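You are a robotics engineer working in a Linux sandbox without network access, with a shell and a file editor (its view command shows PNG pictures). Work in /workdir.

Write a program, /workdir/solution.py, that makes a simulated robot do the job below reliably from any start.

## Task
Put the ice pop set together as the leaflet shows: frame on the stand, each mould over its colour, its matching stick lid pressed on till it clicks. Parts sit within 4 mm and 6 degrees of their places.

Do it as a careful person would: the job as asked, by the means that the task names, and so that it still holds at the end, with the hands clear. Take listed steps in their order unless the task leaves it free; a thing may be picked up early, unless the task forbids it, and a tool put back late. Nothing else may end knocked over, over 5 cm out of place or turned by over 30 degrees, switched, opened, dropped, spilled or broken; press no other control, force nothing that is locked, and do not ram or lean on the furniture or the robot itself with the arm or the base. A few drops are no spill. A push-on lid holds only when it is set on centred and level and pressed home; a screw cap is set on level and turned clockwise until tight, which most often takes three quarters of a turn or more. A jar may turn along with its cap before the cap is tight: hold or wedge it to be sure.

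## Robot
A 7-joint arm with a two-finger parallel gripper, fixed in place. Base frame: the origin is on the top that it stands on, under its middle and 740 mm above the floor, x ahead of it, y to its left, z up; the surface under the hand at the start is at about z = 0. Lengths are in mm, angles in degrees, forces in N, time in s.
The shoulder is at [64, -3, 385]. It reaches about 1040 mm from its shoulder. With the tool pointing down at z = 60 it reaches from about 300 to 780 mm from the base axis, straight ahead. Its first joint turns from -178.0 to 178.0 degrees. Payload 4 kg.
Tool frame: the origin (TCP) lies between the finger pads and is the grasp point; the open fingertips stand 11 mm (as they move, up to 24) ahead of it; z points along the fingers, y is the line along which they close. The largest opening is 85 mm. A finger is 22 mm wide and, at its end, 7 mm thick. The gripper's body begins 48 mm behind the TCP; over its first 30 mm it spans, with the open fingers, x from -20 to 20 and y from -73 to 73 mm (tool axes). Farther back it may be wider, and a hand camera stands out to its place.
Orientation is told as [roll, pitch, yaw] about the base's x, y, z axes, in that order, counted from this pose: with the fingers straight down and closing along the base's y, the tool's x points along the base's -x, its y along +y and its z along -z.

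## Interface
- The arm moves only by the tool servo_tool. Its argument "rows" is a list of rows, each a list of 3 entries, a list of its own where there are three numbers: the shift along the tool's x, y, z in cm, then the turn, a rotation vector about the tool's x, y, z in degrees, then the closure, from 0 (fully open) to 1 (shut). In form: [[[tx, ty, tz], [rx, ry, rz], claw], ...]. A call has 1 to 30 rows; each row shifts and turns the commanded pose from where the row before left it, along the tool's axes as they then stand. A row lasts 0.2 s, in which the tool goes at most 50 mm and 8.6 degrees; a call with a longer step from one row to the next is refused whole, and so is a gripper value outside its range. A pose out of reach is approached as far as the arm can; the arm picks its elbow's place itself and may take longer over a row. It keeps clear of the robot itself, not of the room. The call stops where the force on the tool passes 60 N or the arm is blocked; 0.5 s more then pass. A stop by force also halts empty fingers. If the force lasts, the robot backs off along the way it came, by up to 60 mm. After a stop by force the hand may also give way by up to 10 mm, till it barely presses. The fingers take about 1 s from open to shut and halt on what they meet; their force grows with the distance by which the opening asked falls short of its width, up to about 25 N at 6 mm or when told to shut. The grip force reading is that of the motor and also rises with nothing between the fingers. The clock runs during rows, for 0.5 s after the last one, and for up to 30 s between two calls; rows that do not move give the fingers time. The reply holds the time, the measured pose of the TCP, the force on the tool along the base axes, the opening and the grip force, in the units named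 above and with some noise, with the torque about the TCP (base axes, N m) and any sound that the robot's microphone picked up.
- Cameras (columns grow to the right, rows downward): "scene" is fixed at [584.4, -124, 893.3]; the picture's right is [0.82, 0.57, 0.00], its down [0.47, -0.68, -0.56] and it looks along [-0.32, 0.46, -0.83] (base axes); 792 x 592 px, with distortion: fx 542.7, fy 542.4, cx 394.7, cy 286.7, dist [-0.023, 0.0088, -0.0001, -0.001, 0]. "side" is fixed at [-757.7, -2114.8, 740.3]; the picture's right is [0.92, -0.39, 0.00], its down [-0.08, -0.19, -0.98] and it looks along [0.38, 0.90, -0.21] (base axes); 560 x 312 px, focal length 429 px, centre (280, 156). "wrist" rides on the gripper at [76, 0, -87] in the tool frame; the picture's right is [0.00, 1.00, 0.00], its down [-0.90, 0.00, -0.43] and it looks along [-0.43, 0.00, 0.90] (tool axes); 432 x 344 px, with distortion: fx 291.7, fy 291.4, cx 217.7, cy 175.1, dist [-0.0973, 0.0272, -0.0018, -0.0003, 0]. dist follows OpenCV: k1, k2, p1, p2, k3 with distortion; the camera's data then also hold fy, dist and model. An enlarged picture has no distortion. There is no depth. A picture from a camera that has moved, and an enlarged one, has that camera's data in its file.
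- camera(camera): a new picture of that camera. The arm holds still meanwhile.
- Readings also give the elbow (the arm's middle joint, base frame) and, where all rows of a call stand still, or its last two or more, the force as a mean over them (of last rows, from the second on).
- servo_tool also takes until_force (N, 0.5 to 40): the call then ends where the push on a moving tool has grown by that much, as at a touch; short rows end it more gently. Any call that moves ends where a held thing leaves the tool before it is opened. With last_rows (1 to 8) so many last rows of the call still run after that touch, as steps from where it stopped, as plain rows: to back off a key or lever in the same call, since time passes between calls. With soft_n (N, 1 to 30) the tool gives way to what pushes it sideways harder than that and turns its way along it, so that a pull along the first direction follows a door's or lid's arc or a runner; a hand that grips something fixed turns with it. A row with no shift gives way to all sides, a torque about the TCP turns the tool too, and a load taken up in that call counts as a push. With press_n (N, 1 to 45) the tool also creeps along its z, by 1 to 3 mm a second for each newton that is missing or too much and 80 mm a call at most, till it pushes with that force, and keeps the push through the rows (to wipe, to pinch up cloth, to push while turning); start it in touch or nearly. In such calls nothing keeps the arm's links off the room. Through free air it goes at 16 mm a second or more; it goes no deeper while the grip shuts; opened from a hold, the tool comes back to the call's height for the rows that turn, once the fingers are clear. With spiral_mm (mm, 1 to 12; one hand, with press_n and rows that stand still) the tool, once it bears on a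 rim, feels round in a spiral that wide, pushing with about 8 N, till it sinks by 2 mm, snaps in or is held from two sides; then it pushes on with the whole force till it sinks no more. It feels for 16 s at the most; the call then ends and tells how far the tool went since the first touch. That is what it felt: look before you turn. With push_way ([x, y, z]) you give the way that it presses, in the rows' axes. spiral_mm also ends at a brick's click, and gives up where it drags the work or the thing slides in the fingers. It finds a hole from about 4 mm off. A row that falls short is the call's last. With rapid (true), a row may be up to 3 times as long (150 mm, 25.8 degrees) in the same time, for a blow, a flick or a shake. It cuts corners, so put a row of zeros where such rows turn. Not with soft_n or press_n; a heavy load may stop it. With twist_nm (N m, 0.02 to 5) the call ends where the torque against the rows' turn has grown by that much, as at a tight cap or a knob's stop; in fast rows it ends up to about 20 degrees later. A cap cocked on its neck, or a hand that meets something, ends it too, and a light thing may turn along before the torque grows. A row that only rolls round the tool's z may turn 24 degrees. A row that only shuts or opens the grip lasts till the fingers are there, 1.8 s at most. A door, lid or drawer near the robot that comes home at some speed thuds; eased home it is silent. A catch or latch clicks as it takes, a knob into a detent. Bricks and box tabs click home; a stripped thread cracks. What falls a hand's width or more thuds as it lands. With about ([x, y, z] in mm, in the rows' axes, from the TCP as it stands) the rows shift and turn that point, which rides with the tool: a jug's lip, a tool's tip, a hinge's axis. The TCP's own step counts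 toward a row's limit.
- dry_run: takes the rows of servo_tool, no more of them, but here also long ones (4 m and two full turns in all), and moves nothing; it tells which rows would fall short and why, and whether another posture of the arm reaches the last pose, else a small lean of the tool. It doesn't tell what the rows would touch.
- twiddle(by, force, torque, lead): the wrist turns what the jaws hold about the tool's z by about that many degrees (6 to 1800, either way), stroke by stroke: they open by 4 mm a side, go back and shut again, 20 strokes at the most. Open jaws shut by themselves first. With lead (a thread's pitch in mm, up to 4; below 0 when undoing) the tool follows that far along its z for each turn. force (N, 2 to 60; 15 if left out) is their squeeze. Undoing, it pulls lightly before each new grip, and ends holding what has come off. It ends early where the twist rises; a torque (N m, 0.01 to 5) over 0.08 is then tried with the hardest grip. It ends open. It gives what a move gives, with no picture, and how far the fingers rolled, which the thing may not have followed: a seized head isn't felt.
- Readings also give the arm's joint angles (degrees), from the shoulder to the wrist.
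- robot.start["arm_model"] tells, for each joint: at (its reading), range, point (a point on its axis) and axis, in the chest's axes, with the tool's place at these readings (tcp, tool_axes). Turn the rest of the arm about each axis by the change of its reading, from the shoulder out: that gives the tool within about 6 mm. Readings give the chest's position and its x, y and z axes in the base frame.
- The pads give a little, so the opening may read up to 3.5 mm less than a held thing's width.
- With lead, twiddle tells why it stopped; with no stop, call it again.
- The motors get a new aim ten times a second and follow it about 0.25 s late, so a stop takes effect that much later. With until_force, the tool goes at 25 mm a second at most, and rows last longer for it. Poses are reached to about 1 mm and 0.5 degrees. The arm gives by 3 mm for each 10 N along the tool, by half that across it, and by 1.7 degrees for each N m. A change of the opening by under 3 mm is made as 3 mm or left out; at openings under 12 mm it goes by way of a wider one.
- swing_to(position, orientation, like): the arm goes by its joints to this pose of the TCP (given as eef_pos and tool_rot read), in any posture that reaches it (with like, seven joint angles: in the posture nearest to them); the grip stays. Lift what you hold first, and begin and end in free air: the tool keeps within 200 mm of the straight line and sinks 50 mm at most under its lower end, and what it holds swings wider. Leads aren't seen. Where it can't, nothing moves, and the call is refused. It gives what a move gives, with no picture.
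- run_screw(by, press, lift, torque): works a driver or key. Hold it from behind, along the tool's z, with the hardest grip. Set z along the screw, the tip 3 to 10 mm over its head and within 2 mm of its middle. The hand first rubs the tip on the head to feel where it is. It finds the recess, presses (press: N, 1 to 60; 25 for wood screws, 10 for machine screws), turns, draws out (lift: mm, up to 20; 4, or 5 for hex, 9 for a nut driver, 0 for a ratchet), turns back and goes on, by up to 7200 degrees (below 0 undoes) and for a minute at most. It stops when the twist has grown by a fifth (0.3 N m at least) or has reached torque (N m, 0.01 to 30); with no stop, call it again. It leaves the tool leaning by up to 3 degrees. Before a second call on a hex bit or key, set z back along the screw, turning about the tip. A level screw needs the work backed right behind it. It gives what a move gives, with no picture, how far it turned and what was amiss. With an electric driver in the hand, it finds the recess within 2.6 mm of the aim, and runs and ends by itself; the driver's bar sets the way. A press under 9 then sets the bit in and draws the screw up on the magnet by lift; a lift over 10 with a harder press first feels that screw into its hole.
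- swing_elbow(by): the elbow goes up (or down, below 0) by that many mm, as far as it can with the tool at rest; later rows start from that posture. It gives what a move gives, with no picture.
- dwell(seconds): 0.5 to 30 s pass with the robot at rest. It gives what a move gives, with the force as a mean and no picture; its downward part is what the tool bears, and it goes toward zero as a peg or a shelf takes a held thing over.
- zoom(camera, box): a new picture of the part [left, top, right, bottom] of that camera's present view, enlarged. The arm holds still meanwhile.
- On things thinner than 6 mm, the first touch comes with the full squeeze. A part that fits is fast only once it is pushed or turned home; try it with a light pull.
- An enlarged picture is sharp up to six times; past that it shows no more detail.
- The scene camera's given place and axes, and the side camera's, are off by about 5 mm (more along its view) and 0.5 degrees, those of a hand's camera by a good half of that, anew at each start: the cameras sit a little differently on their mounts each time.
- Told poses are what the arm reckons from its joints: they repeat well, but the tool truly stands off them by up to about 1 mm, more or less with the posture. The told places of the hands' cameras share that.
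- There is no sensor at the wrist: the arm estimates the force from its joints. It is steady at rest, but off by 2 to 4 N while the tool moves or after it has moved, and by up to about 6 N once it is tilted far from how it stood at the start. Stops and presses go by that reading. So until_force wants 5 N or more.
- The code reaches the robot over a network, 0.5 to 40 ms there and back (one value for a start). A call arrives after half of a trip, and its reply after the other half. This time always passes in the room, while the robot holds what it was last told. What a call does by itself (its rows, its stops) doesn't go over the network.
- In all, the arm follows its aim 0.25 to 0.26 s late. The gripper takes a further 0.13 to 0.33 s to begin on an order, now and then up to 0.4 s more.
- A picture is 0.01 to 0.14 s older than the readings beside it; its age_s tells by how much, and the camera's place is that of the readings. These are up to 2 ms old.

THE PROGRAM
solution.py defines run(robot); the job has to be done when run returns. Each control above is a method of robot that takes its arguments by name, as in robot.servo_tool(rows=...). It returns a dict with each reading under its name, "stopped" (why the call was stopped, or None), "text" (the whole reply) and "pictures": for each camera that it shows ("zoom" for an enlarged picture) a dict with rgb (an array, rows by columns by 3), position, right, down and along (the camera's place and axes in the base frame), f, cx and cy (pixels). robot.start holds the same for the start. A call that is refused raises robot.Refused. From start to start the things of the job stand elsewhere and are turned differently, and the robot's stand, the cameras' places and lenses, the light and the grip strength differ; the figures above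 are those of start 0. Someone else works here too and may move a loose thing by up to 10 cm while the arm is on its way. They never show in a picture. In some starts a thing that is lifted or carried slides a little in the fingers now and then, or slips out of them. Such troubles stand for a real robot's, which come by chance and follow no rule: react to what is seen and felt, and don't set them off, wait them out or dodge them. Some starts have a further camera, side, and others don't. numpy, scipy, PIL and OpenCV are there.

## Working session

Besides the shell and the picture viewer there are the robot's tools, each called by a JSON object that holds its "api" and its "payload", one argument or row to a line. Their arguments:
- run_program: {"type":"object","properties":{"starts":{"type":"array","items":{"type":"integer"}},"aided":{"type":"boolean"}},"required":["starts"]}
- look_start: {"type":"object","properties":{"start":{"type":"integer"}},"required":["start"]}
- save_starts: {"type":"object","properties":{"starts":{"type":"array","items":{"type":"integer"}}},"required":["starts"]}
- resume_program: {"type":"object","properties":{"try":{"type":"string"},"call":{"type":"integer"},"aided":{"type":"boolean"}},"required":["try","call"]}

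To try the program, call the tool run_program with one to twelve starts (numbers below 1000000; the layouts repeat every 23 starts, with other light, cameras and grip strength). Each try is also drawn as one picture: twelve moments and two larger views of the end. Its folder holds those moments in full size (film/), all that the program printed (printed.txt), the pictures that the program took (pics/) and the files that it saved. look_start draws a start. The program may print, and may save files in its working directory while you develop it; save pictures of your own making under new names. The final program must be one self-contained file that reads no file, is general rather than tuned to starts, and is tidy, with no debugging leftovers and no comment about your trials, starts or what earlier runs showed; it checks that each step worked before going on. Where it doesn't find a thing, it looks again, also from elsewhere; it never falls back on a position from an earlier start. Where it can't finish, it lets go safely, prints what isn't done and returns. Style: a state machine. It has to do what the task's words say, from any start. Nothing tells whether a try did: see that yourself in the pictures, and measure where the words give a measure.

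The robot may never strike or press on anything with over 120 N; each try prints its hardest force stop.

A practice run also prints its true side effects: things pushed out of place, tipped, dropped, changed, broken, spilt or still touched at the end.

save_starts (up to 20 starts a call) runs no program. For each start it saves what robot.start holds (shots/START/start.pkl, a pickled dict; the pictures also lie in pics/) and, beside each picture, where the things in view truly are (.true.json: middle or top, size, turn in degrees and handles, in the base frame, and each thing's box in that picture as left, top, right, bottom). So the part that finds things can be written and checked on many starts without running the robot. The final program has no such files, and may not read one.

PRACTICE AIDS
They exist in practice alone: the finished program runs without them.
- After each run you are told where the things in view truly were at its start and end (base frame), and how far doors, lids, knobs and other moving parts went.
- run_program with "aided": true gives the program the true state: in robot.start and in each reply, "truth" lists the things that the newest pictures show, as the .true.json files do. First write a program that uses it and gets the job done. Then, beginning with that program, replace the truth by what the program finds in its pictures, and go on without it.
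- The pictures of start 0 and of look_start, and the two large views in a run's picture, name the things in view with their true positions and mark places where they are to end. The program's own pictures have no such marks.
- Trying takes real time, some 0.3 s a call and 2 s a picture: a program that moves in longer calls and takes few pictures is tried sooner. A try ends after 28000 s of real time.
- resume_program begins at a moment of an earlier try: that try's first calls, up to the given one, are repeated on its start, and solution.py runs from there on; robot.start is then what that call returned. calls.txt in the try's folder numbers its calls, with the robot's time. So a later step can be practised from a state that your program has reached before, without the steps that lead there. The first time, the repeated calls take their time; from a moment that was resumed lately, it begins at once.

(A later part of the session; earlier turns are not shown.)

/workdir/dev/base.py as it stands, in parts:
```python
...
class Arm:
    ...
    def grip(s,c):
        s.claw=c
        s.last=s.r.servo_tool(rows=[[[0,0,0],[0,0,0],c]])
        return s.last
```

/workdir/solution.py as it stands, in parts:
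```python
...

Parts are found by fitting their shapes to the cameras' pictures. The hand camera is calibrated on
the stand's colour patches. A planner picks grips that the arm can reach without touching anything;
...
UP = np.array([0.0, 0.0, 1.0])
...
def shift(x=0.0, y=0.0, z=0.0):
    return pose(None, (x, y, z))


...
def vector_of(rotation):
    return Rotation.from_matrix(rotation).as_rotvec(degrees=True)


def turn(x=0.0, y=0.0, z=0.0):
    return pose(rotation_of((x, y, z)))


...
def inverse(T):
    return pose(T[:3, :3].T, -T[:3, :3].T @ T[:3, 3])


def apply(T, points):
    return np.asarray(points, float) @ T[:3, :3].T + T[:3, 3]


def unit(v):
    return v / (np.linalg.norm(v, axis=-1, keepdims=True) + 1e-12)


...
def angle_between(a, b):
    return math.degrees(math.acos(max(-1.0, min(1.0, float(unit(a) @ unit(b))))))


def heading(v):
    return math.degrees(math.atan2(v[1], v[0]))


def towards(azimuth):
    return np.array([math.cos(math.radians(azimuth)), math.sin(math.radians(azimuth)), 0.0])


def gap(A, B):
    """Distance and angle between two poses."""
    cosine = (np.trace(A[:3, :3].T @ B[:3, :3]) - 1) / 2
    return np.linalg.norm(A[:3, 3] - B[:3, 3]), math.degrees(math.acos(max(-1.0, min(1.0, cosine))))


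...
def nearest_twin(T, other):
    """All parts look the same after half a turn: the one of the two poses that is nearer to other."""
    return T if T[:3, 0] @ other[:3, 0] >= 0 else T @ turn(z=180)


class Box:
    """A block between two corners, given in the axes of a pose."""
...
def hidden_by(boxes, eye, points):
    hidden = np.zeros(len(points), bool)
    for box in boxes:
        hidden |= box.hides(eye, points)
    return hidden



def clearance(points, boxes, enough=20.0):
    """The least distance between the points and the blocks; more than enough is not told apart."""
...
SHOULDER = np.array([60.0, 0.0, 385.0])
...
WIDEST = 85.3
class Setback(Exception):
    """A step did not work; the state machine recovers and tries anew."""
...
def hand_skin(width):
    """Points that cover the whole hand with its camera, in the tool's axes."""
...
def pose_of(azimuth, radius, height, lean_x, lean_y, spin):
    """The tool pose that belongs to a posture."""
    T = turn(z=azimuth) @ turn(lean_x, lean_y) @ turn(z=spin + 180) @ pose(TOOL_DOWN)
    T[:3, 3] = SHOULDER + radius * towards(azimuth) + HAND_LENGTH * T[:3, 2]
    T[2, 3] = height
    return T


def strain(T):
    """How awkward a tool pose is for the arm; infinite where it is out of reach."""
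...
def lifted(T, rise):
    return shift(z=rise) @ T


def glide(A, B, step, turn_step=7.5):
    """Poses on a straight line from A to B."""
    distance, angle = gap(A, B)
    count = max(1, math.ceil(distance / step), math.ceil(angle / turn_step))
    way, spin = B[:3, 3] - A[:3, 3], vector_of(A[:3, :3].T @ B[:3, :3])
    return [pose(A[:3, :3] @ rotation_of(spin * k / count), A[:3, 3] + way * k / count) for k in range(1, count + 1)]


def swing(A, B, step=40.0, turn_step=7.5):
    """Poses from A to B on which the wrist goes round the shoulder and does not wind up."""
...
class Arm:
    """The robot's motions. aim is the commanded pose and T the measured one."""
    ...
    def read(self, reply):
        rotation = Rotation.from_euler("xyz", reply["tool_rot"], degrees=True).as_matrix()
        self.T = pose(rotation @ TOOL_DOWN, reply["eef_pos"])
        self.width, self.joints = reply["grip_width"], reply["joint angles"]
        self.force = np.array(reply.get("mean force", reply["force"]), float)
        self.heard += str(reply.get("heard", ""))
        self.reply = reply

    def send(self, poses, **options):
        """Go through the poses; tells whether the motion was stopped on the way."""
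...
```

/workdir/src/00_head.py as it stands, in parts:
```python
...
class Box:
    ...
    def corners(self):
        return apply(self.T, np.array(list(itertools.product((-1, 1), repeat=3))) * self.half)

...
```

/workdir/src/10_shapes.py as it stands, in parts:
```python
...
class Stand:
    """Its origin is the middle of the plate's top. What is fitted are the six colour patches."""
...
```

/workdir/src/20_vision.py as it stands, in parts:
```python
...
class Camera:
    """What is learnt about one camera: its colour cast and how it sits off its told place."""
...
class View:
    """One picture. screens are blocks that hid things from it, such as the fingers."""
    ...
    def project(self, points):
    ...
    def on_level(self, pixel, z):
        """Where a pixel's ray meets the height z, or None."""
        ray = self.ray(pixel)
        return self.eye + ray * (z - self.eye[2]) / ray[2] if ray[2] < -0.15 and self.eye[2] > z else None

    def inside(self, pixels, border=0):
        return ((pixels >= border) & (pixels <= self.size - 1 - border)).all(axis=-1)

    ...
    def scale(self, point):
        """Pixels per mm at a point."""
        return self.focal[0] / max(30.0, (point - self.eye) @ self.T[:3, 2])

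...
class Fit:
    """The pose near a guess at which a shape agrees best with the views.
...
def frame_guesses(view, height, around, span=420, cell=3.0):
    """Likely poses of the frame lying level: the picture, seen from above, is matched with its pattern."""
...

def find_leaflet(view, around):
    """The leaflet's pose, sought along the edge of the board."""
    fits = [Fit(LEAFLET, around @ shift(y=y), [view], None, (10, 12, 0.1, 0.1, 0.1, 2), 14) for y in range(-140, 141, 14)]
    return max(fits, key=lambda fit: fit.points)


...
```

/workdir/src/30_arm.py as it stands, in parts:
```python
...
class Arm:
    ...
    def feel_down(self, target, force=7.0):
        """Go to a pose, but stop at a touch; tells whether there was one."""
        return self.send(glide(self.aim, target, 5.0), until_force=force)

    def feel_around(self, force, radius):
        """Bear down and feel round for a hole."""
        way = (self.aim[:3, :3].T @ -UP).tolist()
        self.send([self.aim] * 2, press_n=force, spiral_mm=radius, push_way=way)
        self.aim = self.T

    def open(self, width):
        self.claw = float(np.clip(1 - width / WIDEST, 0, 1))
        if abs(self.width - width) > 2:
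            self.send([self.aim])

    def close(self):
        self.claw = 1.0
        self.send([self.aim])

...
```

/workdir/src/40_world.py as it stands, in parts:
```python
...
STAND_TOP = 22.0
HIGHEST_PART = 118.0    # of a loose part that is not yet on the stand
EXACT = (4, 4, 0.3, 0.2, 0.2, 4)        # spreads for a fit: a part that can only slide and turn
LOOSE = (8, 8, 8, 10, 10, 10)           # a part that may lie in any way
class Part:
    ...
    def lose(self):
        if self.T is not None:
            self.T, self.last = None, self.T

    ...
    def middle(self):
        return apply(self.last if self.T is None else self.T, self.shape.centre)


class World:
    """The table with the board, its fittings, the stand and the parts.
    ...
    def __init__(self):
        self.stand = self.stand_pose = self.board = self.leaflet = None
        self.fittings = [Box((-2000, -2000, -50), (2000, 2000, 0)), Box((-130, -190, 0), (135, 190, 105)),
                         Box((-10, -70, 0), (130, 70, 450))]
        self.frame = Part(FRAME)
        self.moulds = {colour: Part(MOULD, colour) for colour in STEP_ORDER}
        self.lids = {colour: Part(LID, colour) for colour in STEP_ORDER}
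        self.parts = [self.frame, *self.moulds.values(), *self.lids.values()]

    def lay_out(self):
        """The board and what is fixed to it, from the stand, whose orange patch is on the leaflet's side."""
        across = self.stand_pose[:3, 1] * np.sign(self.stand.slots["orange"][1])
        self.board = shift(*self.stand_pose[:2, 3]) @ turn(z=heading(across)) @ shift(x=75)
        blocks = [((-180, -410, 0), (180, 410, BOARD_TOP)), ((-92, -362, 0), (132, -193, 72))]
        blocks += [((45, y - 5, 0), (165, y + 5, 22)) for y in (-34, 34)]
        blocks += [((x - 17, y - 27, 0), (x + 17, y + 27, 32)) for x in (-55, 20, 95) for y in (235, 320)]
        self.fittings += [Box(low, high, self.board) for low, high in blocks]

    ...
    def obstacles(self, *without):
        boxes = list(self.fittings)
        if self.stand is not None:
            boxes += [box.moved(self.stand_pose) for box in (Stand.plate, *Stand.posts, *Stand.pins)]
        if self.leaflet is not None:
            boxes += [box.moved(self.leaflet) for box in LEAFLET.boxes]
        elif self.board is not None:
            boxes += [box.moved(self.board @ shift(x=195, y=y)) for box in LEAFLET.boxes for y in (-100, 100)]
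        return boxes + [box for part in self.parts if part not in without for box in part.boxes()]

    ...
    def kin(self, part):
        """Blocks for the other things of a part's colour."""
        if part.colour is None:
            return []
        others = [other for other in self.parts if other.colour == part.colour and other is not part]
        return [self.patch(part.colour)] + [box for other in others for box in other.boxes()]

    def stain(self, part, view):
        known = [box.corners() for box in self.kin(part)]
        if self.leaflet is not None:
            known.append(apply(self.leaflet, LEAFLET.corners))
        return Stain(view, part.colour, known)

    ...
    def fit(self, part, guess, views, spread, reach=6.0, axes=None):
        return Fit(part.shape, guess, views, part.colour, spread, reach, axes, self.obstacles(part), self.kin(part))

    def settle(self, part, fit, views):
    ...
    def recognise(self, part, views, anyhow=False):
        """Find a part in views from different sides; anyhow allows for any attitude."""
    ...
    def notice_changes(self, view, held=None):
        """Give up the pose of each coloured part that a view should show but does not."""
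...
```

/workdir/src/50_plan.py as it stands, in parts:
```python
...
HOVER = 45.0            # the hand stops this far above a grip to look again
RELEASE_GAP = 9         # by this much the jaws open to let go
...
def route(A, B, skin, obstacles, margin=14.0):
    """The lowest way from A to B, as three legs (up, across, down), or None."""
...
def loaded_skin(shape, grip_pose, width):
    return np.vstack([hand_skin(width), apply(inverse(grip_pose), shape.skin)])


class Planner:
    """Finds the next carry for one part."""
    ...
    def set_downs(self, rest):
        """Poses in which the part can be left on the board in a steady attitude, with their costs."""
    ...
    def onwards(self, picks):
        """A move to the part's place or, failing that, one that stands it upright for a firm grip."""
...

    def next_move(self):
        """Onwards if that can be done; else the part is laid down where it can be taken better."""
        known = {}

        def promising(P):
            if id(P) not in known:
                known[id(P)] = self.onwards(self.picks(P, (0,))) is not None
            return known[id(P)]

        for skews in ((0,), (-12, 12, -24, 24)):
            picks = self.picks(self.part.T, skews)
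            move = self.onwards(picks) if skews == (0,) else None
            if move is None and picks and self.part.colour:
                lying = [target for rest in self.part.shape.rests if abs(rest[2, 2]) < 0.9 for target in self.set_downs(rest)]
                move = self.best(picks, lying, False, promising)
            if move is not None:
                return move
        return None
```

```bash
cd /workdir; python - <<'E'
s=open('src/40_world.py').read()
s=s.replace('''        return Fit(part.shape, guess, views, part.colour, spread, reach, axes, self.obstacles(part), self.kin(part))
''','''        centre = apply(guess, part.shape.centre)
        facing = [view for view in views if view.inside(view.project(centre), -10)] or views[:1]
        screens = [box for box in self.obstacles(part) if box.distance(centre) < 220]
        return Fit(part.shape, guess, facing, part.colour, spread, reach, axes, screens, self.kin(part))
''')
open('src/40_world.py','w').write(s)
s=open('src/20_vision.py').read()
s=s.replace('''def find_leaflet(view, around):''','''def find_leaflet(views, around):''').replace("around @ shift(y=y), [view], None","around @ shift(y=y), views, None")
open('src/20_vision.py','w').write(s)
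s=open('src/50_plan.py').read()
a=s.index('    def next_move(self):')
s=s[:a]+'''    def next_move(self):
        """Onwards if that can be done; else the part is laid down where it can be taken better."""
        picks = self.picks(self.part.T, (0,))
        move = self.onwards(picks)
        if move is not None or self.part.shape is FRAME:
            return move
        lying = [target for rest in self.part.shape.rests if abs(rest[2, 2]) < 0.9 for target in self.set_downs(rest)]
        outlooks = {}

        def outlook(P):
            if id(P) not in outlooks:
                following = self.onwards(self.picks(P, (0,)))
                outlooks[id(P)] = math.inf if following is None else following.cost
            return outlooks[id(P)]

        picks = picks or self.picks(self.part.T, (-12, 12, -24, 24))
        return (self.best(picks, lying, False, lambda P: len(outlooks) < 12 and outlook(P) < 100)
                or self.best(picks, lying, False, lambda P: outlook(P) < math.inf))

'''
open('src/50_plan.py','w').write(s)
E
cat > src/60_job.py <<'E'

# --------------------------------------------------------------------------- the state machine

MOST_SETBACKS = 8       # for one part
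SNAP_LIMIT = 52.0       # the hardest press on a lid
IN_JAWS = (3, 0.3, 4, 0.3, 4, 0.3)      # spreads for a held part, in the tool's axes


class Job:
    """Each state is a method that returns the next one; a Setback leads to recover."""

    def __init__(self, robot):
        self.robot, self.arm, self.world = robot, Arm(robot), World()
        self.cameras = {"wrist": Camera(), "scene": Camera()}
        self.eye = inverse(self.arm.T) @ View(robot.start["pictures"]["wrist"], self.cameras["wrist"]).told
        self.part = self.move = self.origin = None
        self.held = self.held_bias = None       # the held part's pose in the tool's axes
        self.tries = self.inspections = self.setbacks = 0
        self.snapped = set()

    def run(self):
        state = self.find_stand
        while state is not None:
            try:
                state = state()
            except (Setback, self.robot.Refused) as setback:
                print(f"{state.__name__}: {setback}")
                self.setbacks += 1
                state = self.recover if self.setbacks < 60 else None
        left = [part.name for part in self.world.parts if not part.done]
        print("Not done: " + ", ".join(left) if left else "The ice pop set is put together.")

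    # ---- looking and travelling

    def look(self, camera="wrist"):
        picture = self.robot.camera(camera=camera)["pictures"][camera]
        view = View(picture, self.cameras[camera], self.arm.screens())
        if self.held is not None:
            self.part.T = self.arm.T @ self.held
        if camera == "wrist" and self.world.board is not None:
            self.world.notice_changes(view, None if self.held is None else self.part)
        return view

    def airspace(self):
        """What the empty hand keeps clear of: all that is known, and wherever a part could have been put."""
        return self.world.obstacles() + [Box((-2000, -2000, 0), (2000, 2000, HIGHEST_PART))]

    def travel(self, target):
        if self.held is None:
            opening = round(max(self.arm.width, WIDEST * (1 - self.arm.claw)))
            legs = route(self.arm.aim, target, hand_skin(opening), self.airspace())
        else:
            skin = loaded_skin(self.part.shape, inverse(self.held), self.move.grip.width)
            legs = route(self.arm.aim, target, skin, self.world.obstacles(self.part))
        if legs is None:
            raise Setback("there is no free way")
        for leg in legs:
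            self.arm.move(leg)

    def aimed(self, point, distance, lean, spin):
        """A tool pose from which the hand camera sees a point well above the fingers."""
        T = pose_of(heading(point - SHOULDER), 0, 0, *lean, spin)
        T[:3, 3] = point - T[:3, :3] @ apply(self.eye, distance * unit(np.array([0, -0.14, 1])))
        return T

    def is_free(self, T):
        return strain(T) < math.inf and clearance(apply(T, hand_skin(85)), self.airspace()) > 15

    def look_around(self, point, distance, count, part=None):
        """Views of a point from different sides."""
        leans = [(0, 0)] + [tilt * towards(a)[:2] for tilt in (20, 40, 58) for a in range(0, 360, 45)]
        poses = [self.aimed(point, distance, lean, spin) for lean in leans for spin in range(-100, 101, 40)]
        around = point + Box((-15, -15, 0), (15, 15, 30)).corners()
        screens = [box for box in self.world.obstacles(part) if 8 < box.distance(point) < 300]
        options = []
        for T in poses:
            eye = (T @ self.eye)[:3, 3]
            slant = angle_between(eye - point, UP)
            if slant < 60 and strain(T) < math.inf:
                options.append((strain(T) + 0.4 * max(slant, 15) + 60 * hidden_by(screens, eye, around).mean(), T, eye))
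        views = []

        def cost(option):
            alike = sum(max(0, 36 - angle_between(option[2] - point, view.eye - point)) for view in views)
            return option[0] + 3 * alike + 0.08 * gap(option[1], self.arm.aim)[1]

        self.arm.claw = 0.0
        for _ in range(count):
            T = next((T for _, T, _ in sorted(options, key=cost) if self.is_free(T)), None)
            if T is not None:
                self.travel(T)
                views.append(self.look())
        return views

    def sweep(self, part):
        """Wide views: of where the part last was, from the scene camera, then of all the table."""
        if part.last is not None:
            yield from self.look_around(part.middle() * (1, 1, 0) + (0, 0, 50), 380, 1, part)
        yield self.look("scene")
        for x, y in ((0, 0), (0, 300), (0, -300), (200, 450), (-220, 400), (0, 550), (-250, 100), (220, -350)):
            yield from self.look_around(apply(self.world.board, (x, y, 30)), 480, 1, part)
        yield self.look("scene")

    def hints(self, part, view):
        """Places at which a view suggests a part."""
        if part is self.world.frame:
            fits = [self.world.fit(part, T, [view], LOOSE, 12)
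                    for z in (28, 60) for T in frame_guesses(view, z, self.world.board[:3, 3])[:3]]
            best = max(fits, key=lambda fit: fit.points)
            return [best.T[:3, 3]] if best.support > 0.35 else []
        spots = [(view.on_level(pixel, 45), area) for pixel, area in self.world.stain(part, view).blobs]
        return [point for point, area in spots if point is not None and 250 < area / view.scale(point) ** 2 < 7000
                and (np.abs(apply(inverse(self.world.board), point)[:2]) < (420, 650)).all()][:2]

    def search(self, part):
        tried = []
        for view in self.sweep(part):
            for hint in self.hints(part, view):
                if sum(np.linalg.norm(hint - other) < 50 for other in tried) < 2:
                    tried.append(hint)
                    views = self.look_around(hint, 330 if part is self.world.frame else 250, 3, part)
                    if len(views) > 1 and any(self.world.recognise(part, views, anyhow) for anyhow in (False, True)):
                        return True
        return False

    # ---- getting to know the table

    def find_stand(self):
        world = self.world
        views = [View(self.robot.start["pictures"][name], camera) for name, camera in self.cameras.items()]
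        for azimuth in (35, 0, 70, -35, -70, None):
            for view in views:
                T, slots = find_stand(view, STAND_TOP)
                if T is not None:
                    world.stand, world.stand_pose = Stand(slots), T
                    world.lay_out()
                    return self.calibrate
            if azimuth is not None:
                self.arm.move(glide(self.arm.aim, lifted(self.arm.aim, max(0.0, 400 - self.arm.aim[2, 3])), 40))
                self.arm.move(swing(self.arm.aim, pose_of(azimuth, 370, 400, 0, 0, 0)))
                views = [self.look(name) for name in self.cameras]
        return None

    def calibrate(self):
        """Views of the stand with the hand turned and leant tell where the hand camera truly sits."""
        world, views = self.world, []
        for lean, spin in (((0, 0), 80), ((28, 8), 20), ((0, 8), -70), ((-28, 8), -10)):
            poses = (self.aimed(world.stand_pose[:3, 3], distance, lean, spin) for distance in (260, 300, 350))
            T = next(filter(self.is_free, poses), None)
            if T is not None:
                self.travel(T)
                views.append(self.look())
        sightings = [(T, slots) for T, slots in (find_stand(view, STAND_TOP) for view in views) if T is not None]
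        if sightings:
            world.stand_pose, world.stand = sightings[0][0], Stand(sightings[0][1])
        T, support = calibrate(self.cameras["wrist"], world.stand, world.stand_pose, views)
        if len(views) < 3 or support < 0.6:
            self.cameras["wrist"].mount = np.eye(4)
            raise Setback("the stand's patches were not made out")
        world.stand_pose = T
        world.lay_out()
        return self.survey

    def survey(self):
        world, views = self.world, []
        for x, y, distance, count in ((40, -230, 380, 2), (105, 0, 330, 2), (-40, 290, 400, 2), (130, 330, 420, 2)):
            views += self.look_around(apply(world.board, (x, y, 45)), distance, count)
        leaflet = find_leaflet(views, world.board @ shift(x=208))
        world.leaflet = leaflet.T if leaflet.support > 0.4 else None
        for part in (world.frame, *world.lids.values(), *world.moulds.values()):
            world.recognise(part, views[2:4] if part is world.frame else views)
        return self.choose

    # ---- one part after the other

    def choose(self):
        """Find what is lost, then take up the first part that is not in its place."""
        world = self.world
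        for part in world.parts:
            if part.T is None and part.setbacks < MOST_SETBACKS:
                self.part = part
                if not self.search(part):
                    part.setbacks += MOST_SETBACKS // 2
                part.done = part.done and self.in_place(part)
                return self.choose
        for part in world.parts:
            base = {FRAME: None, MOULD: world.frame, LID: world.moulds.get(part.colour)}[part.shape]
            if not part.done and part.setbacks < MOST_SETBACKS and (base is None or base.done):
                self.part = part
                return self.plan
        return self.inspect

    def in_place(self, part, distance=3.0, angle=4.0):
        world = self.world
        if part.T is None or (part.colour and (world.frame if part.shape is MOULD else world.moulds[part.colour]).T is None):
            return False
        goal = nearest_twin(world.goal(part), part.T)
        centre = shift(*part.shape.centre)
        off, turned = gap(goal @ centre, part.T @ centre)
        return off < distance and turned < angle

    def plan(self):
        part = self.part
        if self.in_place(part) and (part.shape is not LID or part.colour in self.snapped):
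            part.done = True
            return self.choose
        self.move = Planner(self.world, part).next_move()
        if self.move is None:
            part.setbacks += 2
            raise Setback(f"no way to move the {part.name} was found")
        return self.approach

    def approach(self):
        """Come over the part and make sure that it is still there."""
        part, move = self.part, self.move
        self.arm.claw = 1 - move.opening / WIDEST
        self.travel(lifted(move.pick, HOVER))
        view = self.look()
        if any(other.T is None and other.setbacks < MOST_SETBACKS for other in self.world.parts):
            return self.choose
        fit = self.world.fit(part, part.T, [view], EXACT)
        if fit.support < 0.55:
            raise Setback(f"the {part.name} is not where it was")
        distance, angle = gap(fit.T, part.T)
        move.pick, part.T = fit.T @ inverse(part.T) @ move.pick, fit.T
        if distance > 4 or angle > 5:
            part.setbacks += 0.25
            return self.choose
        return self.take

    def take(self):
        arm, part, move = self.arm, self.part, self.move
        arm.open(move.opening)
        arm.move(glide(arm.aim, lifted(move.pick, HOVER - 10), 10))
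        if arm.feel_down(move.pick) and arm.T[2, 3] - move.pick[2, 3] > 3:
            raise Setback(f"the fingers met something on the way to the {part.name}")
        error = inverse(arm.T) @ move.pick
        arm.close()
        if not -4.5 < arm.width - move.grip.width < 2.5:
            raise Setback(f"the jaws did not close on the {part.name}")
        self.origin, self.tries = part.T, 0
        self.held = shift(error[0, 3], 0, error[2, 3]) @ turn(y=vector_of(error[:3, :3])[1]) @ inverse(move.grip.T)
        self.held_bias = np.eye(4)
        self.held_bias = inverse(self.seen_in_hand(self.look())) @ self.held
        return self.carry

    def seen_in_hand(self, view):
        """The held part's pose in the tool's axes, as a view shows it."""
        fit = self.world.fit(self.part, self.arm.T @ self.held, [view], IN_JAWS, 6, self.arm.T[:3, :3])
        return inverse(self.arm.T) @ fit.T @ self.held_bias if fit.support > 0.4 else self.held

    def seat(self):
        """The tool's pose with the held part at its target."""
        return self.move.target @ inverse(self.held)

    def carry(self):
        """Bring the part over its target, and look at both."""
        rise = 12 + (self.part.shape.entry if self.move.final or self.part.shape is LID else 12)
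        self.travel(lifted(self.seat(), rise))
        view = self.look()
        self.held = self.seen_in_hand(view)
        self.part.T = self.arm.T @ self.held
        if self.move.final:
            self.sight_target(view)
        self.arm.move(glide(self.arm.aim, lifted(self.seat(), rise - 4), 10))
        return self.lower

    def sight_target(self, view):
        """Bring up to date the pose of what receives the held part."""
        world, part = self.world, self.part
        if part is not world.frame:
            fit = world.fit(world.frame, world.frame.T, [view], EXACT, 4)
            if fit.support > 0.6:
                world.frame.T = fit.T
        self.move.target = nearest_twin(world.goal(part), self.move.target)

    def lower(self):
        arm, part, seat = self.arm, self.part, self.seat()
        slack = {FRAME: 4.5, MOULD: 14, LID: 5.5}[part.shape] if self.move.final else 8
        arm.heard = ""
        arm.feel_down(lifted(seat, -4 if self.move.final or part.shape is MOULD else 0))
        if self.move.final and self.holds() and arm.T[2, 3] - seat[2, 3] > slack:
            arm.feel_around(9, 4)
            if arm.T[2, 3] > seat[2, 3] + 1:
                arm.feel_down(lifted(arm.aim, seat[2, 3] - 4 - arm.aim[2, 3]))
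        if not self.holds() or arm.T[2, 3] - seat[2, 3] > slack:
            raise Setback(f"the {part.name} did not go down to its place")
        return self.press if self.move.final and part.shape is LID else self.release

    def holds(self):
        return self.held is not None and self.arm.width > self.move.grip.width - 6

    def press(self):
        """Press the lid in small steps until it clicks, keeping the yielding arm on its line."""
        arm = self.arm
        line, start, free = arm.T[:3, 3].copy(), arm.aim, min(arm.force[2], 3.0)
        while "snap" not in arm.heard and arm.force[2] - free < SNAP_LIMIT and arm.aim[2, 3] > line[2] - 36:
            if arm.send([shift(*0.7 * (line - arm.T[:3, 3])[:2], -2.5) @ arm.aim]):
                break
        eased = lifted(start, arm.T[2, 3] + 0.5 - start[2, 3])
        arm.send(glide(arm.aim, eased, 8))
        if "snap" in arm.heard:
            self.snapped.add(self.part.colour)
        return self.release

    def release(self):
        arm, part = self.arm, self.part
        part.T, self.held = self.move.target, None
        arm.open(self.move.grip.width + RELEASE_GAP)
        arm.move(glide(arm.aim, lifted(arm.aim, HOVER + 5), 25))
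        return self.check

    def check(self):
        """See where the part has come to rest."""
        part = self.part
        view = self.look()
        fit = None if part.T is None else self.world.fit(part, part.T, [view], EXACT)
        if fit is None or fit.support < 0.55:
            raise Setback(f"the {part.name} is not as it was set down")
        part.T = fit.T
        part.setbacks += 0.5
        return self.plan

    def recover(self):
        """After a setback: try again with what is still held; else let go, rise and look anew."""
        arm, part = self.arm, self.part
        if part is not None:
            part.setbacks += 1
        if self.holds():
            self.tries += 1
            if self.tries == 3:
                self.move = dataclasses.replace(self.move, target=self.origin, final=False)
            if self.tries < 5:
                arm.move(glide(arm.aim, lifted(arm.aim, 12), 10))
                return self.carry
            arm.feel_down(lifted(arm.aim, -arm.aim[2, 3]))
        if self.held is not None:
            part.T, self.held = arm.T @ self.held, None
        if arm.claw == 1:
            arm.open(arm.width + RELEASE_GAP)
        if arm.aim[2, 3] < 170:
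            arm.move(glide(arm.aim, lifted(arm.aim, min(70, 180 - arm.aim[2, 3])), 25))
        if part is None:
            return self.find_stand if self.setbacks < 4 else None
        part.lose()
        return self.choose

    def inspect(self):
        """A last look at the whole set, which leaves the hand clear above it."""
        world = self.world
        self.inspections += 1
        views = self.look_around(apply(world.stand_pose, (0, 0, 70)), 320, 3)
        doubtful = False
        for part in world.parts:
            if part.done:
                fit = None if part.T is None else world.fit(part, part.T, views, (3, 3, 3, 2, 2, 3), 4)
                if fit is not None and fit.support > 0.45:
                    part.T = fit.T
                if fit is None or fit.support <= 0.45 or not self.in_place(part, 4, 6):
                    part.lose()
                    doubtful = True
        return self.choose if doubtful and self.inspections < 3 else None


def run(robot):
    Job(robot).run()
E
python - <<'E'
s=open('/workdir/src/40_world.py').read()
s=s.replace('''        self.fittings = [Box((-2000, -2000, -50), (2000, 2000, 0)), Box((-130, -190, 0), (135, 190, 105)),
                         Box((-10, -70, 0), (130, 70, 450))]
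''','''        self.fittings = []
''').replace("self.fittings += [Box(low","self.fittings = [Box(low").replace("boxes = list(self.fittings)","boxes = TABLE_AND_ROBOT + self.fittings")
s=s.replace('''EXACT = (4''','''TABLE_AND_ROBOT = [Box((-2000, -2000, -50), (2000, 2000, 0)), Box((-130, -190, 0), (135, 190, 105)),
                   Box((-10, -70, 0), (130, 70, 450))]
EXACT = (4''',1)
open('/workdir/src/40_world.py','w').write(s)
E
cat > dev/hook.py <<'E'


# ======== development hook (not part of the final program)
import pickle as _pk, time as _time, traceback as _tb
class _Spy:
    def __init__(s,robot): s._r=robot; s.start=robot.start; s.Refused=robot.Refused; s.n=0; s.truth={}; s.t=0; s.note(robot.start)
    def note(s,r):
        s.t=r.get('t',s.t)
        if 'truth' in r and r.get('pictures'):
            tr=r['truth']; s.truth={t['name']:t for t in (tr['things'] if isinstance(tr,dict) else tr)}
    def __getattr__(s,k):
        f=getattr(s._r,k)
        def g(**kw):
            s.n+=1; r=f(**kw); s.note(r)
            odd={a:b for a,b in r.items() if a not in s.start and a not in('mean force','truth','stopped') and not a.startswith(('joints allow','stopped in row'))}
            if k!='camera' and (odd or (r['stopped'] and 'as much as was asked' not in r['stopped'])): print(f'      #{s.n} !',(r['stopped'] or '')[:150],str(odd)[:250],r['eef_pos'],r['force'],r['grip_width'])
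            return r
        return g
def _name(p): return 'white frame' if p.colour is None else p.colour+(' pop mould' if p.shape is MOULD else ' stick lid')
def _err(spy,p,T=None):
    T=p.T if T is None else T
    if T is None: return 'lost'
    c=apply(T,{FRAME:(0,0,6),MOULD:(0,0,42.5),LID:(0,0,-14)}[p.shape]); t=spy.truth.get(_name(p))
    s=f'{np.round(c,1)} y{heading(T[:3,0]):.1f} t{angle_between(T[:3,2],UP):.1f}'
    if t: s+=f" ERR {np.round(c-t['centre'],1)} {(heading(T[:3,0])-t['yaw']+90)%180-90:.1f} tilt {t['tilt']}"
    return s
def _six(T): return np.round(np.r_[T[:3,3],vector_of(T[:3,:3])],1)
def run(robot):
    np.set_printoptions(suppress=True,linewidth=200)
    spy=_Spy(robot); job=Job(spy); w=job.world; fits=[]; views=[]
    of=w.fit
    def fit(*a,**k):
        f=of(*a,**k); fits.append(f); return f
    w.fit=fit
    ol=job.look
    def look(*a):
        before={p.name for p in w.parts if p.T is not None}
        v=ol(*a); v.call=spy.n
        gone=before-{p.name for p in w.parts if p.T is not None}
        if gone: print(f'      #{spy.n} gone',gone)
        views.append(dict(call=spy.n,cam=a[0] if a else 'wrist',told=v.told,focal=v.focal,middle=v.middle,dist=v.dist,rgb=np.clip(v.rgb,0,255).astype(np.uint8),tool=job.arm.T,width=job.arm.width,mount=v.camera.mount,parts={p.name:(p.T,p.last) for p in w.parts},held=job.held,part=job.part and job.part.name,truth=spy.truth,stand=w.stand_pose,slots=w.stand and w.stand.slots,board=w.board,leaflet=w.leaflet))
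        return v
    job.look=look
    def spied(name):
        f=getattr(job,name)
        def g():
            del fits[:]; t0=_time.process_time(); n0=spy.n; h0=job.held
            nxt=f(); p=job.part; s=''
            sup=' '.join(f'{x.support:.2f}/{x.seen:.2f}' for x in fits[-3:])
            if name=='calibrate': s=f"stand {_six(w.stand_pose)} mount {_six(job.cameras['wrist'].mount)} true {spy.truth.get('steel stand',{}).get('centre')}"
            if name=='survey': s=f"leaflet {None if w.leaflet is None else _six(inverse(w.board)@w.leaflet)}\n"+'\n'.join(f'      {q.name} {_err(spy,q)}' for q in w.parts)
            if name=='choose' and spy.n>n0: s=f'{p.name} {_err(spy,p)} {sup}'
            if name=='plan' and nxt.__name__=='approach': m=job.move; s=f"{p.name} w{m.grip.width} lean{angle_between(m.grip.T[:3,2],-UP):.0f} open{m.opening} c{m.cost:.0f} final {m.final} {np.round(m.target[:3,3])}"
            if name in('approach','check'): s=f'{_err(spy,p)} {sup}'
            if name=='take': s=f'w{job.arm.width} bias {_six(job.held@inverse(job.held_bias)@inverse(job.held))} {sup}'
            if name=='carry': s=f'slid {_six(job.held@inverse(h0))} {_err(spy,p,views[-1]["tool"]@job.held)} {sup}'
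            if name=='lower': s=f'left {np.round(job.arm.T[:3,3]-job.seat()[:3,3],1)} F {job.arm.force}'
            if name=='press': s=f'{spy.n-n0} calls {job.arm.heard} left {np.round(job.arm.T[:3,3]-job.seat()[:3,3],1)}'
            if name=='inspect': s='\n'.join(f'      {q.name} {_err(spy,q)}' for q in w.parts)+' '+' '.join(f'{x.support:.2f}' for x in fits)
            if s: print(f'#{spy.n} {spy.t:.0f}s cpu{_time.process_time()-t0:.0f} {name} {s}')
            return nxt
        g.__name__=name; setattr(job,name,g)
    for n in 'find_stand calibrate survey choose plan approach take carry lower press release check recover inspect'.split(): spied(n)
    try: job.run()
    except Exception: print(_tb.format_exc())
    _pk.dump(views,open('views.pkl','wb'))
E
cat > dev/build.sh <<'E'
#!/bin/sh
cd /workdir
if [ "$1" = final ]; then cat src/*.py > solution.py; else cat src/*.py dev/hook.py > solution.py; fi
python -c "import solution" && wc -l solution.py
E
chmod +x dev/build.sh; dev/build.sh
```

```text
1594 solution.py
```

{"api": "run_program", "payload": {
  "starts": [3],
  "aided": true
}}

```text
start 3: the program ran to its end; ended at 1141 s after 719 calls; force stops 0; side effects: none; picture: runs/008_start3/film.png
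truly, at the start (base frame, mm): white frame middle [455.0, 220.0, 34.0], turned -90.0 degrees; red pop mould middle [370.0, 455.0, 57.0], turned -90.0 degrees; orange pop mould middle [196.0, 472.0, 57.0], turned -137.0 degrees; yellow pop mould middle [526.0, 459.0, 57.0], turned 162.0 degrees; green pop mould middle [438.0, 601.0, 57.0], turned -74.0 degrees; blue pop mould middle [336.0, 617.0, 57.0], turned 61.0 degrees; purple pop mould middle [261.0, 617.0, 57.0], turned -142.0 degrees; red stick lid middle [295.0, -100.0, 66.0], turned -90.0 degrees; orange stick lid middle [445.0, -15.0, 66.0], turned -90.0 degrees; yellow stick lid middle [370.0, -15.0, 66.0], turned -90.0 degrees; green stick lid middle [445.0, -100.0, 66.0], turned -90.0 degrees; blue stick lid middle [295.0, -15.0, 66.0], turned -90.0 degrees; purple stick lid middle [370.0, -100.0, 66.0], turned -90.0 degrees; steel stand middle [275.0, 220.0, 43.0], turned -90.0 degrees
truly, at the end (base frame, mm): white frame middle [274.0, 220.0, 72.0], turned -90.0 degrees; red pop mould middle [311.0, 288.0, 65.0], turned -91.0 degrees; orange pop mould middle [310.0, 219.0, 65.0], turned -90.0 degrees; yellow pop mould middle [312.0, 152.0, 65.0], turned -90.0 degrees; green pop mould middle [238.0, 287.0, 65.0], turned -89.0 degrees; blue pop mould middle [336.0, 617.0, 57.0], turned 61.0 degrees; purple pop mould middle [239.0, 151.0, 65.0], turned -90.0 degrees; red stick lid middle [311.0, 288.0, 94.0], turned 89.0 degrees; orange stick lid middle [310.0, 219.0, 94.0], turned 90.0 degrees; yellow stick lid middle [312.0, 152.0, 94.0], turned 89.0 degrees; green stick lid middle [238.0, 287.0, 94.0], turned 91.0 degrees; blue stick lid middle [295.0, -15.0, 66.0], turned -90.0 degrees;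 purple stick lid middle [239.0, 151.0, 94.0], turned 90.0 degrees; grey prep board middle [350.0, 220.0, 36.0], turned -90.0 degrees; steel stand middle [275.0, 220.0, 43.0], turned -90.0 degrees; leaflet middle [663.0, 222.0, 133.0], turned -89.0 degrees
inspect       frame [273.2 219.6  72.9] y89.9 t0.5 ERR [-0.8 -0.4  0.9] -0.1 tilt 0
      yellow mould lost
      orange mould [309.  218.6  65.3] y90.3 t0.3 ERR [-1.  -0.4  0.3] 0.3 tilt 0
      red mould [309.2 289.9  64.4] y89.5 t0.1 ERR [-1.8  1.9 -0.6] 0.5 tilt 0
      purple mould [237.9 151.8  65.2] y88.4 t0.1 ERR [-1.1  0.8  0.2] -1.6 tilt 0
      blue mould lost
      green mould [236.7 287.   65.4] y89.3 t0.2 ERR [-1.3 -0.   0.4] -1.7 tilt 0
      yellow lid lost
      orange lid [308.4 218.2  94.3] y-89.9 t1.1 ERR [-1.6 -0.8  0.3] 0.1 tilt 0
      red lid [309.  287.7  94. ] y-91.5 t0.2 ERR [-2.  -0.3 -0. ] -0.5 tilt 0
      purple lid [238.1 150.7  95.1] y-90.5 t0.5 ERR [-0.9 -0.3  1.1] -0.5 tilt 0
      blue lid [293.5 -15.   66. ] y89.7 t0.0 ERR [-1.5  0.  -0. ] -0.3 tilt 0
      green lid [237.1 287.   94.4] y-89.5 t0.5 ERR [-0.9 -0.   0.4] -0.5 tilt 0 0.76 0.11 0.70 0.74 0.54 0.82 0.67 0.68 0.62 0.70 0.69
#443 671s cpu15 choose yellow mould lost 0.26/0.74 0.32/0.79 0.25/0.86
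      #474 gone {'purple lid'}
#500 765s cpu16 choose yellow mould lost 0.34/0.65 0.31/0.86 0.37/0.76
      #508 gone {'purple mould'}
#529 805s cpu8 choose yellow lid [310.7 151.6  94.8] y89.2 t0.2 ERR [-1.3 -0.4  0.8] 0.2 tilt 0 0.62/0.99 0.27/0.97 0.61/0.99
#575 884s cpu10 choose purple mould lost 0.27/0.68 0.39/0.68 0.28/0.86
#621 966s cpu10 choose purple mould lost 0.25/0.68 0.39/0.68 0.30/0.87
#667 1048s cpu10 choose purple lid lost 0.26/0.92 0.14/0.89 0.55/1.00
#713 1129s cpu9 choose purple lid lost 0.23/0.98 0.35/1.00 0.52/1.00
#719 1141s cpu1 inspect       frame [272.8 220.7  72.8] y90.2 t0.2 ERR [-1.2  0.7  0.8] 0.2 tilt 0
      yellow mould lost
      orange mould [308.8 218.3  65.5] y91.1 t0.4 ERR [-1.2 -0.7  0.5] 1.1 tilt 0
      red mould [308.5 288.3  64.4] y89.7 t0.5 ERR [-2.5  0.3 -0.6] 0.7 tilt 0
      purple mould lost
      blue mould lost
      green mould [238.3 285.9  65.4] y88.6 t0.7 ERR [ 0.3 -1.1  0.4] -2.4 tilt 0
      yellow lid [310.7 151.6  94.8] y89.2 t0.2 ERR [-1.3 -0.4  0.8] 0.2 tilt 0
      orange lid [308.6 219.4  94.3] y-89.5 t0.6 ERR [-1.4  0.4  0.3] 0.5 tilt 0
      red lid [308.8 288.3  94.7] y-91.3 t0.3 ERR [-2.2  0.3  0.7] -0.3 tilt 0
      purple lid lost
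      blue lid [293.5 -15.   66. ] y89.7 t0.0 ERR [-1.5  0.  -0. ] -0.3 tilt 0
      green lid [236.2 287.6  94.1] y-89.5 t0.7 ERR [-1.8  0.6  0.1] -0.5 tilt 0 0.87 0.81 0.74 0.74 0.87 0.85 0.79
Not done: yellow mould, purple mould, blue mould, yellow lid, purple lid, blue lid
```

```bash
cd /workdir; wc -l src/*; head -110 runs/008_start3/printed.txt | cut -c1-200
```

```text
  154 src/00_head.py
  167 src/10_shapes.py
  353 src/20_vision.py
  158 src/30_arm.py
  152 src/40_world.py
  178 src/50_plan.py
  366 src/60_job.py
 1528 total
#8 11s cpu0 calibrate stand [274.  219.8  22.7  -0.   -0.  -90. ] mount [ 0.8  1.5 -1.8  0.1 -0.2  0. ] true [275.0, 220.0, 43.0]
#24 29s cpu18 survey leaflet [217.   -2.5   0.    0.   -0.    0.6]
      frame [453.5 220.1  34.2] y90.0 t0.1 ERR [-1.5  0.1  0.2] 0.0 tilt 0
      yellow mould [524.5 459.3  56.5] y161.1 t0.1 ERR [-1.5  0.3 -0.5] -0.9 tilt 0
      orange mould [194.6 471.4  56.4] y42.4 t0.1 ERR [-1.4 -0.6 -0.6] -0.6 tilt 0
      red mould [368.8 454.6  56.6] y91.8 t0.1 ERR [-1.2 -0.4 -0.4] 1.8 tilt 0
      purple mould [259.8 617.1  56.4] y38.0 t0.1 ERR [-1.2  0.1 -0.6] -0.0 tilt 0
      blue mould [334.8 616.8  56.4] y61.7 t0.0 ERR [-1.2 -0.2 -0.6] 0.7 tilt 0
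      green mould [437.4 600.9  56.4] y106.4 t0.0 ERR [-0.6 -0.1 -0.6] 0.4 tilt 0
      yellow lid [368.6 -15.3  66. ] y89.6 t0.0 ERR [-1.4 -0.3  0. ] -0.4 tilt 0
      orange lid [443.5 -15.1  66. ] y89.6 t0.0 ERR [-1.5 -0.1  0. ] -0.4 tilt 0
      red lid [ 293.4 -100.    66. ] y89.6 t0.0 ERR [-1.6 -0.   0. ] -0.4 tilt 0
      purple lid [368.3 -99.9  66. ] y89.6 t0.0 ERR [-1.7  0.1  0. ] -0.4 tilt 0
      blue lid [293.5 -15.   66. ] y89.7 t0.0 ERR [-1.5  0.  -0. ] -0.3 tilt 0
      green lid [443.3 -99.8  66. ] y90.2 t0.0 ERR [-1.7  0.2  0. ] 0.2 tilt 0
#24 29s cpu0 plan frame w12 lean0 open34 c4 final True [274. 220.  67.]
#27 51s cpu0 approach [453.8 220.6  34.4] y90.1 t0.2 ERR [-1.2  0.6  0.4] 0.1 tilt 0 0.96/0.57
#31 55s cpu0 take w12.1 bias [ 0.6 -0.4 -0.3  0.2 -0.1  0.1] 0.93/0.35
#36 60s cpu0 carry slid [ 0.2  0.1  0.   0.   0.  -0.1] [274.7 220.   96.8] y90.3 t0.4 ERR [-0.3 -0.  -0.2] 0.3 tilt 0 0.84/0.35
#37 62s cpu0 lower left [ 0.4  0.8 -0.4] F [ 0.  -0.6  1.2]
#40 64s cpu0 check [273.7 221.   72.5] y89.9 t0.1 ERR [-0.3  0.   0.5] -0.1 tilt 0 0.94/0.49
#40 64s cpu0 plan yellow mould w24 lean0 open46 c5 final True [309. 153.  23.]
#44 70s cpu0 approach [524.2 459.3  56.3] y161.8 t0.0 ERR [-1.8  0.3 -0.7] -0.2 tilt 0 0.91/1.00
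#48 76s cpu0 take w23.6 bias [-0.5 -0.6  1.2 -0.1  0.1 -0.1] 0.88/0.81
#53 82s cpu0 carry slid [ 2.2  0.4 -0.1  0.1 -0.3  0.1] [310.4 155.  121.2] y-90.3 t0.3 ERR [-0.6  0.   0.2] -0.3 tilt 0 0.77/0.75 0.96/0.44
#54 85s cpu0 lower left [ 0.4 -0.6 -0.6] F [ 0.4 -0.9  1.6]
#57 87s cpu0 check [309.4 153.4  65.1] y-90.4 t0.1 ERR [-0.6  0.4  0.1] -0.4 tilt 0 0.70/0.72
#57 87s cpu0 plan orange mould w24 lean0 open46 c3 final True [310. 221.  23.]
#60 91s cpu0 approach [195.1 471.7  56.2] y43.3 t0.1 ERR [-0.9 -0.3 -0.8] 0.3 tilt 0 0.91/1.00
#64 96s cpu0 take w23.6 bias [-0.9 -0.6  1.6 -0.2  0.1 -0.1] 0.88/0.81
#69 101s cpu0 carry slid [ 0.7  0.2  0.3  0.2 -0.2  0. ] [309.6 221.6 120.5] y89.7 t0.3 ERR [-0.4 -0.4  0.5] -0.3 tilt 0 0.75/0.79 0.96/0.47
#70 104s cpu0 lower left [ 0.1  0.3 -0.8] F [ 0.3 -1.6  0.3]
#73 106s cpu0 check [308.8 221.4  65.1] y90.2 t0.0 ERR [-0.2  0.4  0.1] 0.2 tilt 0 0.64/0.70
#73 106s cpu0 plan red mould w24 lean0 open46 c3 final True [309. 288.  23.]
#76 109s cpu0 approach [369.5 454.9  56.4] y90.2 t0.1 ERR [-0.5 -0.1 -0.6] 0.2 tilt 0 0.77/0.83
#80 114s cpu0 take w23.6 bias [-0.4 -0.3  1.4 -0.1  0.8 -0.1] 0.81/0.63
#85 118s cpu0 carry slid [-0.1 -0.1  1.6 -0.2 -4.8  0. ] [309.3 284.7 119.4] y90.0 t4.9 ERR [ 0.3 -4.3 -1.6] -0.0 tilt 0 0.46/0.80 0.95/0.43
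      #87 !  {'the tool went since the first touch': [2.9, -3.2, -0.3]} [312.7, 285.7, 149.2] [0.9, -0.7, 6.8] 23.6
lower: the red mould did not go down to its place
#94 142s cpu0 carry slid [ 2.1 -0.2 -0.2 -0.2 -2.9 -0. ] [309.9 288.4 121.3] y90.0 t3.1 ERR [-0.1 -4.6 -1.7] 0.0 tilt 5 0.54/0.81 0.88/0.37
      #96 !  {'the tool went since the first touch': [5.5, -1.0, -4.0]} [315.9, 285.9, 144.8] [-7.7, 1.5, 7.6] 23.2
lower: the red mould did not go down to its place
#103 166s cpu0 carry slid [-0.2  0.2 -4.   0.1  0.5  0. ] [310.6 288.8 124.9] y89.9 t0.6 ERR [-0.4 -4.2 -1.1] -0.1 tilt 9 0.64/0.79 0.86/0.33
      #105 !  {'the tool went since the first touch': [-1.2, -4.4, -0.6]} [309.5, 282.4, 144.2] [-0.5, -0.9, 8.4] 23.2
lower: the red mould did not go down to its place
#112 191s cpu0 carry slid [-1.8 -0.2 -1.3  0.4  7.  -0.1] [369.9 457.7  82.1] y90.1 t6.9 ERR [-0.1 -1.3  0.1] 0.1 tilt 8 0.91/0.81
#113 193s cpu0 lower left [ 0.  -0.4  0.4] F [ 1.  -1.3  0.5]
#116 196s cpu0 check [369.2 455.8  56.2] y90.1 t0.1 ERR [-0.8 -0.2 -0.8] 0.1 tilt 0 0.75/0.83
#116 196s cpu0 plan red mould w24 lean0 open46 c3 final True [311. 289.  23.]
#120 199s cpu0 approach [368.7 455.5  56.1] y90.2 t0.2 ERR [-1.3 -0.5 -0.9] 0.2 tilt 0 0.79/0.83
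#124 204s cpu0 take w23.6 bias [-0.9 -0.4  0.9 -0.1 -0.3 -0.1] 0.83/0.63
#129 208s cpu0 carry slid [-0.8  0.5  0.5  0.1 -3.3  0.1] [310.3 285.1 119.4] y90.0 t3.5 ERR [ 0.3 -2.9 -0.6] 0.0 tilt 1 0.48/0.76 0.95/0.43
      #131 !  {'the tool went since the first touch': [0.0, -0.4, -0.1]} [309.6, 289.7, 149.4] [0.2, -2.7, 10.8] 23.6
lower: the red mould did not go down to its place
#138 232s cpu0 carry slid [ 1.6 -0.3  1.1 -0.2 -2.8 -0.1] [308.6 288.4 120.2] y90.2 t3.1 ERR [-0.4 -2.6 -1.8] 0.2 tilt 3 0.56/0.80 0.96/0.36
      #140 ! stopped in row 2: it sank and bears again, or is held from two sides; the commanded pose is now the measured one {'the tool went since the first touch': [1.8, -4.7, -40.4]} [310.8, 283.3,
#140 253s cpu0 lower left [ 1.7 -4.5 -4.7] F [ 0.3  -1.18  6.81]
check: the red mould is not as it was set down
#152 264s cpu1 choose red mould [308.9 288.8  64.4] y88.6 t0.0 ERR [-2.1 -0.2 -0.6] -1.4 tilt 0 0.64/1.00 0.34/0.84 0.34/0.84
#152 264s cpu0 plan purple mould w24 lean8 open46 c9 final True [237. 153.  23.]
#155 268s cpu0 approach [259.5 617.1  56.2] y38.5 t0.1 ERR [-1.5  0.1 -0.8] 0.5 tilt 0 0.57/1.00
#159 272s cpu0 take w23.6 bias [-2.3 -0.7  4.  -0.1 -1.1 -0.1] 0.57/0.69
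#164 278s cpu0 carry slid [ 2.1  0.1 -1.9  0.3  0.6 -0.1] [237.5 156.2 121.7] y90.2 t0.8 ERR [-0.5  1.2  1.7] 0.2 tilt 0 0.59/0.79 0.97/0.14
#165 281s cpu0 lower left [-0.4 -0.1  1.2] F [ 0.5 -2.   1.6]
#168 283s cpu0 check [237.6 151.   65.1] y90.1 t0.0 ERR [-0.4  0.   0.1] 0.1 tilt 0 0.57/0.72
#168 283s cpu0 plan blue mould w24 lean0 open46 c2 final True [238. 220.  23.]
approach: the blue mould is not where it was
#180 298s cpu1 choose blue mould [335.4 617.3  56.6] y61.2 t0.1 ERR [-0.6  0.3 -0.4] 0.2 tilt 0 0.65/1.00 0.40/1.00 0.40/1.00
#180 298s cpu0 plan blue mould w24 lean0 open46 c2 final True [238. 220.  23.]
approach: the blue mould is not where it was
#198 320s cpu2 choose blue mould [335.  617.4  56.6] y59.8 t0.1 ERR [-1.   0.4 -0.4] -1.2 tilt 0 0.63/1.00 0.27/1.00 0.27/1.00
#198 320s cpu0 plan blue mould w24 lean0 open46 c2 final True [238. 220.  23.]
approach: the blue mould is not where it was
#209 331s cpu1 choose blue mould [335.2 617.2  56.5] y61.3 t0.1 ERR [-0.8  0.2 -0.5] 0.3 tilt 0 0.69/1.00 0.42/1.00 0.42/1.00
#209 331s cpu0 plan blue mould w24 lean0 open46 c2 final True [238. 220.  23.]
approach: the blue mould is not where it was
#220 345s cpu1 choose blue mould [335.6 617.3  56.6] y61.3 t0.1 ERR [-0.4  0.3 -0.4] 0.3 tilt 0 0.68/1.00 0.42/1.00 0.42/1.00
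#220 345s cpu0 plan blue mould w24 lean0 open46 c2 final True [238. 220.  23.]
approach: the blue mould is not where it was
#231 358s cpu1 choose blue mould [334.8 617.2  56.5] y61.5 t0.1 ERR [-1.2  0.2 -0.5] 0.5 tilt 0 0.68/1.00 0.42/1.00 0.42/1.00
#231 358s cpu0 plan blue mould w24 lean0 open46 c2 final True [238. 220.  23.]
approach: the blue mould is not where it was
#249 380s cpu3 choose blue mould [335.2 617.1  56.6] y59.4 t0.1 ERR [-0.8  0.1 -0.4] -1.6 tilt 0 0.62/1.00 0.29/1.00 0.29/1.00
#249 380s cpu0 plan blue mould w24 lean0 open46 c2 final True [238. 220.  23.]
approach: the blue mould is not where it was
#260 392s cpu1 choose blue mould [335.3 617.   56.7] y61.4 t0.1 ERR [-0.7  0.  -0.3] 0.4 tilt 0 0.62/1.00 0.39/1.00 0.39/1.00
#260 392s cpu0 plan blue mould w24 lean0 open46 c2 final True [238. 220.  23.]
approach: the blue mould is not where it was
#263 397s cpu0 plan green mould w24 lean8 open46 c9 final True [238. 288.  23.]
#266 400s cpu0 approach [437.1 600.6  56.2] y105.7 t0.1 ERR [-0.9 -0.4 -0.8] -0.3 tilt 0 0.67/1.00
#270 404s cpu0 take w23.6 bias [-1.3 -0.3  3.7  0.7 -1.5 -0.1] 0.59/0.72
#275 410s cpu0 carry slid [-0.8 -0.5  1.  -0.3 -1.9 -0.1] [237.1 285.7 119.7] y90.1 t1.8 ERR [-0.9 -2.3 -0.3] 0.1 tilt 0 0.53/0.81 0.97/0.16
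      #277 ! stopped in row 2: it sank and bears again, or is held from two sides; the commanded pose is now the measured one {'the tool went since the first touch': [-0.1, -1.9, -42.8]} [237.7, 284.3
#277 421s cpu0 lower left [-0.1 -1.9 -0.9] F [ 0.19 -0.78  4.96]
#280 423s cpu0 check [236.1 288.4  65.1] y90.7 t0.0 ERR [-0.9  0.4  0.1] 0.7 tilt 0 0.59/0.89
#280 423s cpu0 plan yellow lid w12 lean0 open34 c16 final True [309. 153. 108.]
#283 430s cpu0 approach [368.5 -13.9  65.8] y90.3 t0.0 ERR [-1.5  1.1 -0.2] 0.3 tilt 0 0.89/1.00
#287 434s cpu0 take w12.1 bias [-0.6  0.6  1.4 -0.  -1.   0.1] 0.88/0.38
#292 442s cpu0 carry slid [ 2.2 -0.9 -0.4  0.1  0.5 -0.2] [308.5 156.1 166.9] y-90.5 t0.5 ERR [-1.5  1.1 -0.1] 0.5 tilt 0 0.91/0.41 0.97/0.32
#293 446s cpu0 lower left [0.4 0.4 2.1] F [ 0.2 -1.3  1.3]
      #296 !  {'heard': 'snap'} [310.6, 151.6, 136.4] [-0.8, -1.2, 16.5] 12.1
#297 449s cpu0 press 4 calls snap left [0.5 0.  0.9]
#300 451s cpu0 check [310.9 151.2  93.6] y-90.5 t0.1 ERR [-1.1 -0.8 -0.4] 0.5 tilt 0 0.90/0.89
#300 451s cpu0 plan orange lid w12 lean0 open34 c16 final True [309. 221. 108.]
#303 457s cpu0 approach [443.7 -14.   65.8] y90.2 t0.0 ERR [-1.3  1.  -0.2] 0.2 tilt 0 0.86/1.00
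#307 462s cpu0 take w12.1 bias [-0.8  0.7  1.4 -0.1 -1.   0.2] 0.84/0.38
#312 470s cpu0 carry slid [ 2.  -0.9 -0.8  0.3  1.1 -0.3] [307.7 223.7 166.9] y-89.6 t1.0 ERR [-1.3  1.7 -0.1] 0.4 tilt 0 0.87/0.47 0.97/0.35
#313 474s cpu0 lower left [0.1 0.8 2.5] F [-0.7  0.1  0.6]
      #316 !  {'heard': 'snap'} [310.4, 220.4, 136.4] [-0.4, -0.7, 14.6] 12.1
#317 477s cpu0 press 4 calls snap left [ 0.2 -0.1  1.4]
```

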